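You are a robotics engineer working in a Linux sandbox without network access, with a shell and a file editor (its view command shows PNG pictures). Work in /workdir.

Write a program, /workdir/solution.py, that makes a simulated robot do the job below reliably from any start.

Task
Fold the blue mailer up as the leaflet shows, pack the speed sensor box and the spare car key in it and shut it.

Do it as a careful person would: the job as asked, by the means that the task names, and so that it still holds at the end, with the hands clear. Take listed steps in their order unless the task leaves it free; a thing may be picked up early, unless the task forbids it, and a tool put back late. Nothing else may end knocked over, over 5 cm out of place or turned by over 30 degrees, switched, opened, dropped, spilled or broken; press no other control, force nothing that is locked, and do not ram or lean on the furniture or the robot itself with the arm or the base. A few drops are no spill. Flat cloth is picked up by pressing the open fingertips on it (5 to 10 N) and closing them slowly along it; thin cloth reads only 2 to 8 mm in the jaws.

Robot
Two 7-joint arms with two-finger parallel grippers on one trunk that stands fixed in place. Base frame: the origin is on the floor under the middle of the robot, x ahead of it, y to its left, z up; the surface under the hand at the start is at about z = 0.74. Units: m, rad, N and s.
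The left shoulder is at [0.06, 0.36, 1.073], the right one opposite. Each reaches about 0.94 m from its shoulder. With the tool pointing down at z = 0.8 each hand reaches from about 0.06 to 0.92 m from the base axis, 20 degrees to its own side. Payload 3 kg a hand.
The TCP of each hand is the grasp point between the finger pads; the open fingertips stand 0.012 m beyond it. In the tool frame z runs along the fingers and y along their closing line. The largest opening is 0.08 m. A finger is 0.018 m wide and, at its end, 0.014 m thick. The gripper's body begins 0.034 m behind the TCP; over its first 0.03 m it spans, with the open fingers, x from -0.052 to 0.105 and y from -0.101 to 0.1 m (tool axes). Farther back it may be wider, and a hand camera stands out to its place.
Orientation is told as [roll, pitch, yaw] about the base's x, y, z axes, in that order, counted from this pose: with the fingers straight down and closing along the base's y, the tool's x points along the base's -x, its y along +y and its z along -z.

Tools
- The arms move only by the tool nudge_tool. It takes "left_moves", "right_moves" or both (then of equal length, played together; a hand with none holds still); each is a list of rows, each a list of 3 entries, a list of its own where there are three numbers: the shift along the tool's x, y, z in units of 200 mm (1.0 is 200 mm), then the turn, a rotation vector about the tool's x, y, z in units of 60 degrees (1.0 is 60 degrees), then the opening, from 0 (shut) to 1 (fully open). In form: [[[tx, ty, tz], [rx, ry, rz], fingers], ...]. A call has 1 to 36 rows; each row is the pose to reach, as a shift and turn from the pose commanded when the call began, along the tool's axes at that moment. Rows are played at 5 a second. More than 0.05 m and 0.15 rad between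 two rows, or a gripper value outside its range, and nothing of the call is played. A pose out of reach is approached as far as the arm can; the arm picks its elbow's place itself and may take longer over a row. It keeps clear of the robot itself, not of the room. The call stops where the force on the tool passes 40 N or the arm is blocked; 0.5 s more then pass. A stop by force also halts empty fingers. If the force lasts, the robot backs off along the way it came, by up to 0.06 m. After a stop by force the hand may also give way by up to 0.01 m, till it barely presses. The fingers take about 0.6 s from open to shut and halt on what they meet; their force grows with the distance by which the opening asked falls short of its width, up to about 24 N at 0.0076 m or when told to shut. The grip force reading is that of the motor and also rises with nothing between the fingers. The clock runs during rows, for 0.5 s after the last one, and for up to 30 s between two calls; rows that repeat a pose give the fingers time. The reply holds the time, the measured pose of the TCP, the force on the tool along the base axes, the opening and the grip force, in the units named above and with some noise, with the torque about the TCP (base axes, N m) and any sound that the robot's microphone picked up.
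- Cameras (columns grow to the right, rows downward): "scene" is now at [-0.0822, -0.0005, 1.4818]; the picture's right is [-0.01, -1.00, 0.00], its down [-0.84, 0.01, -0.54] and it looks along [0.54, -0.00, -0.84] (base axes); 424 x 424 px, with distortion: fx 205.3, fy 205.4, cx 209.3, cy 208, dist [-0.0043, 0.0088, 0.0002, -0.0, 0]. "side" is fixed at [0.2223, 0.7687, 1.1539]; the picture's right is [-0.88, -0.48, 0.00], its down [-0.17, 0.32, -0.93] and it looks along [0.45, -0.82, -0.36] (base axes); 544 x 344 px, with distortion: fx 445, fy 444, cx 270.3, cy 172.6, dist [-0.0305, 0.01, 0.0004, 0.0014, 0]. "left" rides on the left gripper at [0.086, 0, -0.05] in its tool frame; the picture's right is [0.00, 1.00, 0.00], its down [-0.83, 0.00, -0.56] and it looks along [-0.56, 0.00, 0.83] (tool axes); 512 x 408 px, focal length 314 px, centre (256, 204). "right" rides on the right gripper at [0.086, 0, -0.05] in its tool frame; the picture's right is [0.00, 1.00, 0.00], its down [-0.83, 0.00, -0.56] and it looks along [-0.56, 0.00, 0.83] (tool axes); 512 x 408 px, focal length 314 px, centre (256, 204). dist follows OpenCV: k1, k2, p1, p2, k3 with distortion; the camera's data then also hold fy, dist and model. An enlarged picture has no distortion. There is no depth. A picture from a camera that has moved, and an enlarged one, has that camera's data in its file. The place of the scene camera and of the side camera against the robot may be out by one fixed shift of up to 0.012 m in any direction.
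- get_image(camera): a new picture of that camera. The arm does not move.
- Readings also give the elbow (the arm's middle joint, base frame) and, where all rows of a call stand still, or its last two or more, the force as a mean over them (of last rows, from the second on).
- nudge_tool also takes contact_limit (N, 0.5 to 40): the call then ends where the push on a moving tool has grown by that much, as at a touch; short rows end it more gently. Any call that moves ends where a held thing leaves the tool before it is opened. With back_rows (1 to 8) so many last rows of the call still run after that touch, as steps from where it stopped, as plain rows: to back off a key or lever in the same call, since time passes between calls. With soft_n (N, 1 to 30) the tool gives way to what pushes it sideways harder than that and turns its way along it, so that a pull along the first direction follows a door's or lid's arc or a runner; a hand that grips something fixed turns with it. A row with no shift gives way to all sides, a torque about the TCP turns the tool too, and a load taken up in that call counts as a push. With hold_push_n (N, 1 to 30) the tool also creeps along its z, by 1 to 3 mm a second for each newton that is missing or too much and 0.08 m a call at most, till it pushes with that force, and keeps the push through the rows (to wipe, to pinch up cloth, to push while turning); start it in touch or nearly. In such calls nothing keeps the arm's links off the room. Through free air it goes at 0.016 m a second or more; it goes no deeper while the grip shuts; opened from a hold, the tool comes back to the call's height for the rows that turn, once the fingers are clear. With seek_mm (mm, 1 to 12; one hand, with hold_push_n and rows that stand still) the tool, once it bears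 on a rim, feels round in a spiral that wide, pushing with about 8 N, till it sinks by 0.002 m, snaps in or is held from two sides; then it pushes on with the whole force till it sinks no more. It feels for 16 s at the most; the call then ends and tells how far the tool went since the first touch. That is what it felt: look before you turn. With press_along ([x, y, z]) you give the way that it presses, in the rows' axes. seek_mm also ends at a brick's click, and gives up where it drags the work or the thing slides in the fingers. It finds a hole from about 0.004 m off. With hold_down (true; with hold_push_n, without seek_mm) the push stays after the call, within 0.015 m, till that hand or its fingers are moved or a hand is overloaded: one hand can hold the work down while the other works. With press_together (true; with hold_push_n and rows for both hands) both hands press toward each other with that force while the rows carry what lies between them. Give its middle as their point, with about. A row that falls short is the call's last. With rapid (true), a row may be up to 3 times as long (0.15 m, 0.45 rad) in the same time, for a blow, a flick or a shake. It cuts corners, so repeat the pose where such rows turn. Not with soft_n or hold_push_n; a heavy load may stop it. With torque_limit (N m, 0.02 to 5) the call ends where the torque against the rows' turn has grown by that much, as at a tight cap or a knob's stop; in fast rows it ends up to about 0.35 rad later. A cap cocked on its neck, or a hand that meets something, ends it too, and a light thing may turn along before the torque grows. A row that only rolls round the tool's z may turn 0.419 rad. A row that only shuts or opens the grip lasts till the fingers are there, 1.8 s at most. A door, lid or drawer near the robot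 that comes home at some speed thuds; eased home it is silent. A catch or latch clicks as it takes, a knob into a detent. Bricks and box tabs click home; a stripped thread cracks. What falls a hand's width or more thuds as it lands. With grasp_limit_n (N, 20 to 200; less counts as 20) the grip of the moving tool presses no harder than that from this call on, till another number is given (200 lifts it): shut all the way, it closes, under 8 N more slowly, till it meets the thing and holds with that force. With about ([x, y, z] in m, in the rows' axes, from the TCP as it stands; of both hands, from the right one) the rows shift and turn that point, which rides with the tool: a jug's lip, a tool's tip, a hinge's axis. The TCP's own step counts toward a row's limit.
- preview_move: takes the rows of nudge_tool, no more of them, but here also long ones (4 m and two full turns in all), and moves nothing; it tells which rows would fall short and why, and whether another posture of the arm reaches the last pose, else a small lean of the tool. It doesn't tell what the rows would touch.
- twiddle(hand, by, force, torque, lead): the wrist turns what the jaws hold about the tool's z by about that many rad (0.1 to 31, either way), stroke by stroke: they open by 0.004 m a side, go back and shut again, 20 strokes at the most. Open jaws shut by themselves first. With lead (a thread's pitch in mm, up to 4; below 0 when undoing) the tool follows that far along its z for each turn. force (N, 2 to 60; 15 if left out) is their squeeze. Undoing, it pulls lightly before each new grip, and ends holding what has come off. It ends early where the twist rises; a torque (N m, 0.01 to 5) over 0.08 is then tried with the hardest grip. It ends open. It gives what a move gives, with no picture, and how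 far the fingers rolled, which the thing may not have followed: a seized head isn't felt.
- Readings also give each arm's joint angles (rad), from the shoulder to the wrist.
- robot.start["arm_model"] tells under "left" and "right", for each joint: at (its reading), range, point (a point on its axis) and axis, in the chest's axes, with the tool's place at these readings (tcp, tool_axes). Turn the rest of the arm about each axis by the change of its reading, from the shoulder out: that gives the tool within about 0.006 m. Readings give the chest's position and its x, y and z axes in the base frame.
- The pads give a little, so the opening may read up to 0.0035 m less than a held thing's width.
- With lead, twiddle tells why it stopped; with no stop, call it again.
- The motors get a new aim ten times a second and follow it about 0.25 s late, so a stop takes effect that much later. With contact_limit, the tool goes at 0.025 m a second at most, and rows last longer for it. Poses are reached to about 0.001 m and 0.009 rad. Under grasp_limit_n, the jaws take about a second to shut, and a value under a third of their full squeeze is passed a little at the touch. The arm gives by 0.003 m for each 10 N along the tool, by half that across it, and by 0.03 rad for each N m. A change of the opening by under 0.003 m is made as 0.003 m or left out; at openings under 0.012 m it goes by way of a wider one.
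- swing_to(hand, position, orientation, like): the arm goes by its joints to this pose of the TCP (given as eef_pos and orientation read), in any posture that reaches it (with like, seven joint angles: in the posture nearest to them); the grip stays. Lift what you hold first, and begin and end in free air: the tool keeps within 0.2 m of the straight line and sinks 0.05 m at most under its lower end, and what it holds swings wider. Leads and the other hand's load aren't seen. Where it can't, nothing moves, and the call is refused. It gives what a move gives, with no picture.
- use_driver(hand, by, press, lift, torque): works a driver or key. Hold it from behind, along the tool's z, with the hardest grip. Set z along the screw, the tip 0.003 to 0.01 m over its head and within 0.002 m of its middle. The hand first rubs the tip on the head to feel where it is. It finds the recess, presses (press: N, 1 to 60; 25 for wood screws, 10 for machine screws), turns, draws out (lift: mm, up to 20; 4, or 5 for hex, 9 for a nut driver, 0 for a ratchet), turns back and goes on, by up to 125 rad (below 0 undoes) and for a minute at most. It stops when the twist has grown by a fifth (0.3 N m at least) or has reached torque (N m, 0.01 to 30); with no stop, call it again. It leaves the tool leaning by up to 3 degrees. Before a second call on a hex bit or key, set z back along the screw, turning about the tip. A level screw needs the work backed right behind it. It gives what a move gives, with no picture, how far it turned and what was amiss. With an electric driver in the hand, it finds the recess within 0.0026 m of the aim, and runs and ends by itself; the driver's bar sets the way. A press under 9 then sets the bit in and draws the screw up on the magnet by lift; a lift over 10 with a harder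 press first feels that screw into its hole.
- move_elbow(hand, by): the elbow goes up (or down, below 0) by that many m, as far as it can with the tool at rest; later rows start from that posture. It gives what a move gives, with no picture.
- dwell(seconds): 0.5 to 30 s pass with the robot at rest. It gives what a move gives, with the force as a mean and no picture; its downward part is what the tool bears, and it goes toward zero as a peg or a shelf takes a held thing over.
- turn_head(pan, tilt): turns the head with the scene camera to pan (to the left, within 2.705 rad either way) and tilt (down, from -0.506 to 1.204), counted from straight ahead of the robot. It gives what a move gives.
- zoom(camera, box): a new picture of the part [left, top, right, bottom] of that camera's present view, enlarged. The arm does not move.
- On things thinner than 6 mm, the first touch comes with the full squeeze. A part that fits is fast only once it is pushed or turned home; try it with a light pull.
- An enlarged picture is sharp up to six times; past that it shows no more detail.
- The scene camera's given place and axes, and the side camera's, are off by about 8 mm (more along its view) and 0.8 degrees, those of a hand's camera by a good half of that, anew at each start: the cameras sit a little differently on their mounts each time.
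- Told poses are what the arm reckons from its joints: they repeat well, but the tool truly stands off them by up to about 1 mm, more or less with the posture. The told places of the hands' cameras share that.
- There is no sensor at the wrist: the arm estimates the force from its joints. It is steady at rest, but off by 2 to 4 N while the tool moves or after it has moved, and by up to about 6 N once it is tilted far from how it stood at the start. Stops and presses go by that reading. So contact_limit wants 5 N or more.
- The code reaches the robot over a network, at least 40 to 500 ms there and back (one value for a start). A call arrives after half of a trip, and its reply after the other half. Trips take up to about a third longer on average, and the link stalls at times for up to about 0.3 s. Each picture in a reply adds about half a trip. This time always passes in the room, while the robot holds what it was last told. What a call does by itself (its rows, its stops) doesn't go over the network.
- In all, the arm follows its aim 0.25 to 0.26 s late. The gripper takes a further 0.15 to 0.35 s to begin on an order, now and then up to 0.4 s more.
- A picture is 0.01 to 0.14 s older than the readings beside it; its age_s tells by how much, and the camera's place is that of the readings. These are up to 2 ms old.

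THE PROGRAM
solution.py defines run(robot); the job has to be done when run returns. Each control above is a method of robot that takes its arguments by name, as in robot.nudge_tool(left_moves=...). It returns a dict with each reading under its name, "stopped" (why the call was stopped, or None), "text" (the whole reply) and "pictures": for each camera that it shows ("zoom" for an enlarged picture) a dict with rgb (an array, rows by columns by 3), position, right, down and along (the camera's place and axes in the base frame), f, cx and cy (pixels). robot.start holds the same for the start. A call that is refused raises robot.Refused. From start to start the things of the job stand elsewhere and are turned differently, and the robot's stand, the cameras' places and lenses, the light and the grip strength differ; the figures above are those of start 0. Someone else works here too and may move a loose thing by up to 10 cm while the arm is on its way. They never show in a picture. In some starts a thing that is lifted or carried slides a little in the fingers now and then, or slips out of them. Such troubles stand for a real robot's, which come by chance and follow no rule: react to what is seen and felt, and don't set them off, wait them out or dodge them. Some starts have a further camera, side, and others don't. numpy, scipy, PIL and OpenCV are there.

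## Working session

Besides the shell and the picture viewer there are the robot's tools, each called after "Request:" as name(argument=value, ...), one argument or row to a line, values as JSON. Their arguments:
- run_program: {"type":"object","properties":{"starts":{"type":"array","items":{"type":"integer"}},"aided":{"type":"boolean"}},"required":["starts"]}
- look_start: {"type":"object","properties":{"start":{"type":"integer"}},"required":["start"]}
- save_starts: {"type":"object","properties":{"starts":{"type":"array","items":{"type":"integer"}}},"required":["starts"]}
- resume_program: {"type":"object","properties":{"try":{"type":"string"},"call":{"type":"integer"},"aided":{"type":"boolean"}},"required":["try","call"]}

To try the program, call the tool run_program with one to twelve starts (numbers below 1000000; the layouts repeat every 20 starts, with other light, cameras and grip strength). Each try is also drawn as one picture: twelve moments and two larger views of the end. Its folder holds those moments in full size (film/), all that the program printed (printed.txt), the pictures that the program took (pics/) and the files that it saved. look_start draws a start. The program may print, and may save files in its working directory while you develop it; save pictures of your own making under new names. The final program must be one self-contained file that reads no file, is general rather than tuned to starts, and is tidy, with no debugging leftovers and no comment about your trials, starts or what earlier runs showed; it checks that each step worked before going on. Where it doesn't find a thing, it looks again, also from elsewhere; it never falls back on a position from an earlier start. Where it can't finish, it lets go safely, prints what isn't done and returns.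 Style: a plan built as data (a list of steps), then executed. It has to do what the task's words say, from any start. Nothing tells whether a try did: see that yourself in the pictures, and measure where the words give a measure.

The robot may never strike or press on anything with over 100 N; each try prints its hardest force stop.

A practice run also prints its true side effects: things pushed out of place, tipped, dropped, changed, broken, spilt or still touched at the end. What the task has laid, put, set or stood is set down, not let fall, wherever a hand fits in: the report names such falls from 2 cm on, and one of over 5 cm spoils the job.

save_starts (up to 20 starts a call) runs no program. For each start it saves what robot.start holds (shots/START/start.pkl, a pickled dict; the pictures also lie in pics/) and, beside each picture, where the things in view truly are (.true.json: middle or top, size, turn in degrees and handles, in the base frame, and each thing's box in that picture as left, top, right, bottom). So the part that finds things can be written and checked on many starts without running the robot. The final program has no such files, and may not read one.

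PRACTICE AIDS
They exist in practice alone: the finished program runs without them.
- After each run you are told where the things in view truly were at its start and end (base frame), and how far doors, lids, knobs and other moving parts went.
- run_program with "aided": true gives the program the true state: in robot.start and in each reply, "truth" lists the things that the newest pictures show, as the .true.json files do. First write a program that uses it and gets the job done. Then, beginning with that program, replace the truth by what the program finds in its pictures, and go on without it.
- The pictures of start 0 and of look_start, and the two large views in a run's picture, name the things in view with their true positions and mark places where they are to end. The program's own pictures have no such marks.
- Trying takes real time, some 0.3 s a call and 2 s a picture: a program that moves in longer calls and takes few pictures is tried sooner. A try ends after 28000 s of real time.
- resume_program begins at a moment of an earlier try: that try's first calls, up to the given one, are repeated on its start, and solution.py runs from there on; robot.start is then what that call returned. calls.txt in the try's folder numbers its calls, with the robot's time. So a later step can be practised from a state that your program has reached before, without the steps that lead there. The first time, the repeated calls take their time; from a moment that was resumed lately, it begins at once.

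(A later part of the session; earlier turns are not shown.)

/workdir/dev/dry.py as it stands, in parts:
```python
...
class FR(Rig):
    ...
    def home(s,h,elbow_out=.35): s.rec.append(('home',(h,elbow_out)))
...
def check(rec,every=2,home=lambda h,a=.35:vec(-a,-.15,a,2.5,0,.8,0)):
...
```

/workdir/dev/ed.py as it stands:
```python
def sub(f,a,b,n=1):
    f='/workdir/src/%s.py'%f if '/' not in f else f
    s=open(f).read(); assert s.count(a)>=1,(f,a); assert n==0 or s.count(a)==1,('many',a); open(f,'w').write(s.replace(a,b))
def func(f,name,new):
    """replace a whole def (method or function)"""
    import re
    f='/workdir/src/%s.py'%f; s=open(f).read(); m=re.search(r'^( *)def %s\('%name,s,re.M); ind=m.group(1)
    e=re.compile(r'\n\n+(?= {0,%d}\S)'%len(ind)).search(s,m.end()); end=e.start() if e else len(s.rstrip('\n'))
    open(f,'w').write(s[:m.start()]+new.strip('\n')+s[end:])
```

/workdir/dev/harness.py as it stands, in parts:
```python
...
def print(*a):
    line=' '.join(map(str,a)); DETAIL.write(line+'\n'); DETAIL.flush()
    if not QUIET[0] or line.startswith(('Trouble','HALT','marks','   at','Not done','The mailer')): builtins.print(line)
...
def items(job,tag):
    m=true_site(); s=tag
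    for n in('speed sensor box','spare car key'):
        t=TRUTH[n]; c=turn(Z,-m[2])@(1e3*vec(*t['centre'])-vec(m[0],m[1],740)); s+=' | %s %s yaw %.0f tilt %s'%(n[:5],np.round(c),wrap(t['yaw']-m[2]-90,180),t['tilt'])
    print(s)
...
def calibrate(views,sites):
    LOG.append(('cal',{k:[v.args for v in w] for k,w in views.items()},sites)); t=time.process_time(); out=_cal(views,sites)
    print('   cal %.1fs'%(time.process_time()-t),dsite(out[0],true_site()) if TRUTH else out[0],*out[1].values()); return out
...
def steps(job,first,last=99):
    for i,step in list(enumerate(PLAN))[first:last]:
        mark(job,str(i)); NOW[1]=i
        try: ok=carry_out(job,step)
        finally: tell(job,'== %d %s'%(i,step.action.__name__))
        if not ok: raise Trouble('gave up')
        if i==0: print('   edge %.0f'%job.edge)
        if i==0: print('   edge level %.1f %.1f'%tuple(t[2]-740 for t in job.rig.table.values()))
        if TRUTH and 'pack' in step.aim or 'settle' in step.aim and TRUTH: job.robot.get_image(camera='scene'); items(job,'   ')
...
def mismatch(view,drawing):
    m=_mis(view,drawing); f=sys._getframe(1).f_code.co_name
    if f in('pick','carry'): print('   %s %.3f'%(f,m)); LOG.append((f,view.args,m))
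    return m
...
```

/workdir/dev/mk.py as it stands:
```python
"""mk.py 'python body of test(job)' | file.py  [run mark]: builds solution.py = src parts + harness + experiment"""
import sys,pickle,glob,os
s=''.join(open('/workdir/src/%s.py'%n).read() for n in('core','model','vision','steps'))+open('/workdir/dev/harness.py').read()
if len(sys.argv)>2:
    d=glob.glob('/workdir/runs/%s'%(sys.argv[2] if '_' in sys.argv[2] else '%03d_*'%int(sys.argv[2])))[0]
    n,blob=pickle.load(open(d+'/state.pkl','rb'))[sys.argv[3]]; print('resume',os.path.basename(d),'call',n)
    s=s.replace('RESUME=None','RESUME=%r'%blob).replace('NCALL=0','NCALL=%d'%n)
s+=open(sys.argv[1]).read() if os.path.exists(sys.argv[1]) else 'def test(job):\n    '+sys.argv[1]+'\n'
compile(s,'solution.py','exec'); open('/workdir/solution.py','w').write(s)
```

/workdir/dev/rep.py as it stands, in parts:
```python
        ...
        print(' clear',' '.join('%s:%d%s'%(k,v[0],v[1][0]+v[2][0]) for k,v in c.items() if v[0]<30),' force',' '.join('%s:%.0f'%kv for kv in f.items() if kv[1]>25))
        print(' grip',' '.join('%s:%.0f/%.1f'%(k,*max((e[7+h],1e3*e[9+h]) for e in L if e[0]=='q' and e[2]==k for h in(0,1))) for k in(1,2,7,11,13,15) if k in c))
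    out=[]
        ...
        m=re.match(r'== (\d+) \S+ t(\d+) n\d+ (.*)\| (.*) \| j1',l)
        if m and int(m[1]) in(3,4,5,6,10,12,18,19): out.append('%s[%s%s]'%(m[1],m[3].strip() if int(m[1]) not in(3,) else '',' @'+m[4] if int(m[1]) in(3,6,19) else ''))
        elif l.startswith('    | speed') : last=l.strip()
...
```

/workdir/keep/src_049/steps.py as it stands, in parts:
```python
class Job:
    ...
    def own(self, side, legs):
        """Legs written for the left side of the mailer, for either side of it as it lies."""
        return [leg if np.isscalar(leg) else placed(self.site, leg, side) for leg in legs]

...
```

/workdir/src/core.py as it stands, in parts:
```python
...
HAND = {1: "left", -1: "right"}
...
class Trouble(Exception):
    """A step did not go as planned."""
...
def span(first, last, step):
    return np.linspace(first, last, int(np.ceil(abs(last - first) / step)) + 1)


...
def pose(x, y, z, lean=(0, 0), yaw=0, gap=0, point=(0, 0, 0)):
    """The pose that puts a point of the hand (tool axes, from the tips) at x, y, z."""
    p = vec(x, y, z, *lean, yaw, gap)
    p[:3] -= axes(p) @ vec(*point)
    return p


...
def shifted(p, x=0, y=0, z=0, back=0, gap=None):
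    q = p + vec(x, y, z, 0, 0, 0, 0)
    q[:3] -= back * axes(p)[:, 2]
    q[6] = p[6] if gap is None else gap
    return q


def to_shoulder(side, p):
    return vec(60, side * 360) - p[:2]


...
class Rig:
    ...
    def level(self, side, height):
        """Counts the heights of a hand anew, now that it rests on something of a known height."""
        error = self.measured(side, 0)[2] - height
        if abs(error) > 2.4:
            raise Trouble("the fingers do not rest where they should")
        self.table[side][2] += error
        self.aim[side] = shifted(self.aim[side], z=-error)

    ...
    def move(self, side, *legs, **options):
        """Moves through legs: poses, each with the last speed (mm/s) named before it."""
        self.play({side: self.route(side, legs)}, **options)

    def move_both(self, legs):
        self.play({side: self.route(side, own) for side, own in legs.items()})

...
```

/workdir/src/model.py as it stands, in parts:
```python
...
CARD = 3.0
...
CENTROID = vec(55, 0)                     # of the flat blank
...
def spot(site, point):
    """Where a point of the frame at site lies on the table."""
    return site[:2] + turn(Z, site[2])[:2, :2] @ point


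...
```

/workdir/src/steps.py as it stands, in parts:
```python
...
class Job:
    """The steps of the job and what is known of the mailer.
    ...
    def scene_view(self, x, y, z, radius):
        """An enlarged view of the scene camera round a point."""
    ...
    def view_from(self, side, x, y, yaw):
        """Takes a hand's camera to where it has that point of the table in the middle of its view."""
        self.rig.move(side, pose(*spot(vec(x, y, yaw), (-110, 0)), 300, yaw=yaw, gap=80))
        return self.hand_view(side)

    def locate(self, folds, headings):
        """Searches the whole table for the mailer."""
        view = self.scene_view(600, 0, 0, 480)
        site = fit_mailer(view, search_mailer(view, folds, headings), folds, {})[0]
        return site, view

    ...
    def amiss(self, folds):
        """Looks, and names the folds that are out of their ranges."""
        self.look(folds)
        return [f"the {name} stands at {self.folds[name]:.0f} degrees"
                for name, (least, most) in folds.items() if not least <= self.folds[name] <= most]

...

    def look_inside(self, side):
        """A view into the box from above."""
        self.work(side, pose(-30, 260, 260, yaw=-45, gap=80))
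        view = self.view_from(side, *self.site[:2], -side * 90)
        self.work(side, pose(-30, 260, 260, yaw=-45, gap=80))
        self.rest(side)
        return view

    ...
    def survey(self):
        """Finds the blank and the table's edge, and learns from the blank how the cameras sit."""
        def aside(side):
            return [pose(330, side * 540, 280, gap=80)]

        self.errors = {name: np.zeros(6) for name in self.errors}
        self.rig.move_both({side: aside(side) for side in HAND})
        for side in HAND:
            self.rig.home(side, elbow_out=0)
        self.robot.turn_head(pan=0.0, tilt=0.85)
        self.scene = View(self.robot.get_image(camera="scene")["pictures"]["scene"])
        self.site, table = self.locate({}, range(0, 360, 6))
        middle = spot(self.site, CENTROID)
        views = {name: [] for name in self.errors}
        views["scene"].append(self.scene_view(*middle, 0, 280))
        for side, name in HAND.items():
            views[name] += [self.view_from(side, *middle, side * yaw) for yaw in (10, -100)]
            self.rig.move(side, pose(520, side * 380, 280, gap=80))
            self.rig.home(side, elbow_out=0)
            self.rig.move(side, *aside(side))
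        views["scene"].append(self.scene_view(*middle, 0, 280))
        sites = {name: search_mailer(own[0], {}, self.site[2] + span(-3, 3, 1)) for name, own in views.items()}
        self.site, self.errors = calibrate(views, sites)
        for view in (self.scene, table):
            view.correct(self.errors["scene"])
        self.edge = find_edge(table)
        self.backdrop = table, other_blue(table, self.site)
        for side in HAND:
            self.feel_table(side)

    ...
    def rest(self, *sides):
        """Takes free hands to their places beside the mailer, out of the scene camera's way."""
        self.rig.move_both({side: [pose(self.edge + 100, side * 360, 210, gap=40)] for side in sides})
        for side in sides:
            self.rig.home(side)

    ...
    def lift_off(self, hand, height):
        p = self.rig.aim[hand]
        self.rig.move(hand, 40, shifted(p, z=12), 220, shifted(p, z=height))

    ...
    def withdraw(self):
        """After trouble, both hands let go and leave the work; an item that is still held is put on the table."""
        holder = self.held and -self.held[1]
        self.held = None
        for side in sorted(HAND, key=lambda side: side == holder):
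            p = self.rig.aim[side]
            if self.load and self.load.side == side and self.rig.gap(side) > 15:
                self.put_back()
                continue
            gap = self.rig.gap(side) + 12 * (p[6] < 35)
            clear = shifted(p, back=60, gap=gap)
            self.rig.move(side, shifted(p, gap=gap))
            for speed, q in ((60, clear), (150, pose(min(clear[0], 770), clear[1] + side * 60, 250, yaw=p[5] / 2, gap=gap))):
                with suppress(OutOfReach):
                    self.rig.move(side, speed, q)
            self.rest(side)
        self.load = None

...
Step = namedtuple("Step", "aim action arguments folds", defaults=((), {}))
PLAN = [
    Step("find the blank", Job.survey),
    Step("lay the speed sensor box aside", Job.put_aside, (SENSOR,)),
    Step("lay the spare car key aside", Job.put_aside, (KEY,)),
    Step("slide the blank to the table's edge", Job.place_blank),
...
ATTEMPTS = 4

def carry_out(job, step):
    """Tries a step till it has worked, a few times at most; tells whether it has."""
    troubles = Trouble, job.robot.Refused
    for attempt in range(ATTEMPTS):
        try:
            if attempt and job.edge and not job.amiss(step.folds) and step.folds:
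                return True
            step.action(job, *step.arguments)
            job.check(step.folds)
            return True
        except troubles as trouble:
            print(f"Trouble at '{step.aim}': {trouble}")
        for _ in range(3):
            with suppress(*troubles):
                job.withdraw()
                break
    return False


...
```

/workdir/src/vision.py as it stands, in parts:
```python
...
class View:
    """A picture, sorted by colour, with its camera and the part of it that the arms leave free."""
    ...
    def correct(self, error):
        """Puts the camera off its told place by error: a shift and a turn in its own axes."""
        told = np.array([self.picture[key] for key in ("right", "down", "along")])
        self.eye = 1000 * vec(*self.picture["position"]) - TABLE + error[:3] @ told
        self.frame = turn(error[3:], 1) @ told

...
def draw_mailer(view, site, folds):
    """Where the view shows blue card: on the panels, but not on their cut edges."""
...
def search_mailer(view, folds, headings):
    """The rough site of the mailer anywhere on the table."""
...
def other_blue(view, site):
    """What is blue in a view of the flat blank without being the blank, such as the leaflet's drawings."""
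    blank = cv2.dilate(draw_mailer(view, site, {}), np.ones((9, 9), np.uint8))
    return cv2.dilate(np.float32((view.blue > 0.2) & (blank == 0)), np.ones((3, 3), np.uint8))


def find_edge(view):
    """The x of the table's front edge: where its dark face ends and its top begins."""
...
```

View /workdir/pics/m.png

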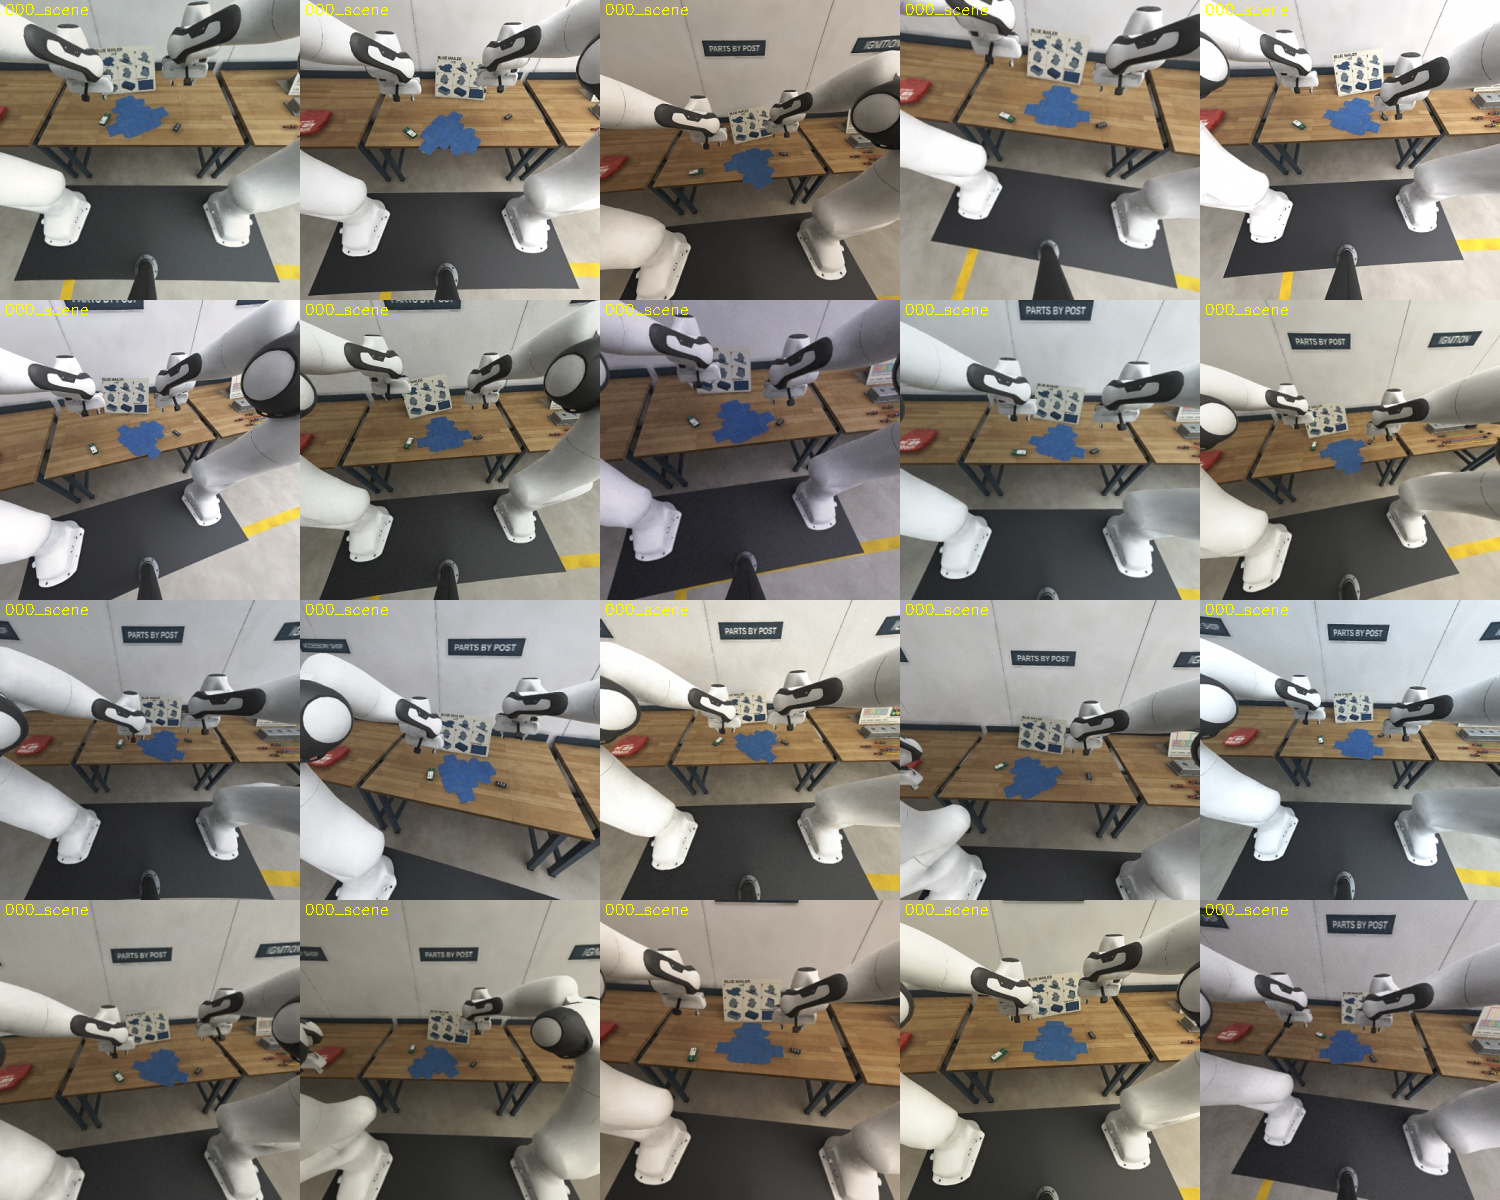

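```bash
cd /workdir && cat > /tmp/e.py <<'EOF'
exec(open('/workdir/dev/ed.py').read())
func('steps','survey','''
    def find_blank(self):
        """Turns the head till the scene camera shows the flat blank; gives that view of the table."""
        for pan, tilt in ((0.0, 0.85), (0.4, 0.75), (-0.4, 0.75)):
            self.robot.turn_head(pan=pan, tilt=tilt)
            self.scene = View(self.robot.get_image(camera="scene")["pictures"]["scene"])
            self.site, table = self.locate({}, range(0, 360, 6))
            if mismatch(table, draw_mailer(table, self.site, {})) < 0.1:
                return table
        raise Trouble("the blank is not to be seen")

    def survey(self):
        """Finds the blank and the table's edge, and learns from the blank how the cameras sit."""
        def aside(side):
            return [pose(330, side * 540, 280, gap=80)]

        self.errors = {name: np.zeros(6) for name in self.errors}
        self.rig.move_both({side: aside(side) for side in HAND})
        for side in HAND:
            self.rig.home(side, elbow_out=0)
        table = self.find_blank()
        middle = spot(self.site, CENTROID)
        views = {name: [] for name in self.errors}
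        views["scene"].append(self.scene_view(*middle, 0, 280))
        for side, name in HAND.items():
            views[name] += [self.view_from(side, *middle, side * yaw) for yaw in (10, -100)]
            self.rig.move(side, pose(520, side * 380, 280, gap=80))
            self.rig.home(side, elbow_out=0)
            self.rig.move(side, *aside(side))
        views["scene"].append(self.scene_view(*middle, 0, 280))
        sites = {name: search_mailer(own[0], {}, self.site[2] + span(-3, 3, 1)) for name, own in views.items()}
        self.site, self.errors = calibrate(views, sites)
        for view in (self.scene, table):
            view.correct(self.errors["scene"])
        self.edge = find_edge(table)
        self.backdrop = table, other_blue(table, self.site)
''')
func('steps','feel_table','''
    def feel_table(self):
        """Each hand touches the blank to learn at which height it meets the table."""
        middle = spot(self.site, CENTROID)
        self.rest(*HAND)
        for side in HAND:
            way = to_shoulder(side, middle)
            touch = pose(*middle + 60 * way / np.linalg.norm(way), CARD)
            self.rig.move(side, shifted(touch, z=90), shifted(touch, z=30), 60, shifted(touch, z=6), 4, shifted(touch, z=-3.5))
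            self.rig.level(side, CARD)
            self.lift_off(side, 100)
            self.rest(side)
''')
sub('steps','''    Step("find the blank", Job.survey),
''','''    Step("find the blank", Job.survey),
    Step("feel how high the table is", Job.feel_table),
''')
func('steps','carry_out','''
def carry_out(job, step):
    """Tries a step till it has worked, a few times at most; tells whether it has."""
    troubles = Trouble, job.robot.Refused
    for attempt in range(ATTEMPTS):
        try:
            if not (attempt and job.done_after_all(step.folds)):
                step.action(job, *step.arguments)
                job.check(step.folds)
            return True
        except troubles as trouble:
            print(f"Trouble at '{step.aim}': {trouble}")
        for _ in range(3):
            with suppress(*troubles):
                job.withdraw()
                break
    return False
''')
sub('steps','''    def look_inside(self, side):''','''    def done_after_all(self, folds):
        """After trouble, looks at the mailer anew and tells whether there are folds to make and all are made."""
        return self.edge is not None and not self.amiss(folds) and bool(folds)

    def look_inside(self, side):''')
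sub('steps','''        holder = self.held and -self.held[1]
''','''        if self.edge is None:
            return
        holder = self.held and -self.held[1]
''')
sub('/workdir/dev/harness.py',"if i==0: print('   edge level","if i==1: print('   edge level")
sub('/workdir/dev/rep.py',"in(3,4,5,6,10,12,18,19)","in(4,5,6,7,11,13,19,20)")
sub('/workdir/dev/rep.py',"not in(3,)","not in(4,)")
sub('/workdir/dev/rep.py',"in(3,6,19)","in(4,7,20)")
sub('/workdir/dev/rep.py',"for k in(1,2,7,11,13,15)","for k in(2,3,8,12,14,16)")
EOF
python3 /tmp/e.py; cat dev/dry.py | head -60
```

```text
"""dry run of the steps: poses only"""
exec(open('/workdir/dev/arms.py').read()); exec(open('/workdir/src/steps.py').read())
import types
mismatch=slippage=lambda *a:0
draw_block=lambda *a:None
class FR(Rig):
    def squeeze(s,h): return 20
    def __init__(s): s.aim={h:pose(500,h*360,210,gap=40) for h in HAND}; s.clicks=0; s.rec=[]; s.g=3
    def play(s,paths,*a,**o):
        for i in range(max(map(len,paths.values()))):
            for h,r in paths.items(): s.aim[h]=r[min(i,len(r)-1)].copy()
            s.rec.append((s.tag,dict(s.aim)))
        s.clicks+=1; return True
    def home(s,h,elbow_out=.35): s.rec.append(('home',(h,elbow_out)))
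    def wait(s,t): pass
    def gap(s,h): return s.g
class FJ(Job):
    def __init__(s,edge):
        s.rig=FR(); s.edge=edge; s.folds={}; s.locked=set(); s.held=s.load=s.anchor=None; s.site=vec(edge+45,-10,0); s.items={}
    def look(s,*a): pass
    def confirm(s): pass
    def hand_picture(s,h): return None
    def hand_view(s,h,**k): return types.SimpleNamespace(foreign=0)
    def find(s,item): s.rig.g=item.size[1] if item is SENSOR else 68; return vec(s.edge+210,440,0) if item is SENSOR else vec(s.edge+90,-440,0)
    def sensor_corners(s): s.rig.g=3; s.look_inside(1); return np.ones((4,2))
    def pick(s,item,site,grip_at,width):
        global find_item; find_item=lambda *a:site; r=Job.pick(s,item,site,grip_at,width); s.rig.g=3; return r
    def place_blank(s,slack=1): s.rest(*HAND)
AFTER={4:dict(back=41),5:dict(front=77),6:dict(back=87),8:dict(back=70),10:dict(back=87),16:dict(lid=0),18:dict(flap=60)}
def dry(edge,first=4,last=20):
    j=FJ(edge)
    for i,st in list(enumerate(PLAN))[4:last]:
        j.rig.tag=i
        try: st.action(j,*st.arguments)
        except (AttributeError,TypeError,Trouble) as e:
            if i not in(15,19): raise
        j.folds.update(AFTER.get(i,{}))
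    return [r for r in j.rig.rec if r[0]=='home' or r[0]>=first]
def stretch(h,q):
    k=skel(h,q); return np.linalg.norm(k['wrist']-k['sh'])
def check(rec,every=2,home=lambda h,a=.35:vec(-a,-.15,a,2.5,0,.8,0)):
    q={h:home(h) for h in HAND}; res={}; last={}
    for n,(tag,aim) in enumerate(rec):
        if tag=='home': q[aim[0]]=home(*aim); last.pop(aim[0],0); continue
        if n%every: continue
        r=res.setdefault(tag,dict(far=(0,),near=(999,),j6=(9,),clear=(999,),err=(0,)))
        for h in HAND:
            if h in last and (last[h]==aim[h]).all(): continue
            last[h]=aim[h]; q[h],e=joints(h,[aim[h]],q[h])[0]; d=stretch(h,q[h]); P=tuple(aim[h][:6].round().astype(int).tolist())
            r['far']=max(r['far'],(round(d),P)); r['near']=min(r['near'],(round(d),P)); r['j6']=min(r['j6'],(round(q[h][5],2),P)); r['err']=max(r['err'],(round(e*1e3),P))
        if abs(aim[1][1]-aim[-1][1])<400: r['clear']=min(r['clear'],clear(q[1],q[-1]))
    for t,r in res.items():
        print(t,PLAN[t].action.__name__,'far',r['far'] if r['far'][0]>690 else r['far'][0],'near',r['near'] if r['near'][0]<270 else r['near'][0],'j6',r['j6'] if r['j6'][0]<-.4 else float(r['j6'][0]),'clear',r['clear'],'ERR %s'%(r['err'],) if r['err'][0] else '')
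if __name__=='__main__':
    for e in sys.argv[1:]: print('edge',e); check(dry(float(e)))
```

```bash
cd /workdir && sed -i 's/^AFTER=.*/AFTER={5:dict(back=41),6:dict(front=77),7:dict(back=87),9:dict(back=70),11:dict(back=87),17:dict(lid=0),19:dict(flap=60)}/; s/first=4,last=20/first=5,last=21/; s/\[4:last\]/[5:last]/; s/not in(15,19)/not in(16,20)/' dev/dry.py && python3 dev/mk.py 'QUIET[0]=True; steps(job,0)' && cp -r src keep/src_084
```

```text
(no output)
```

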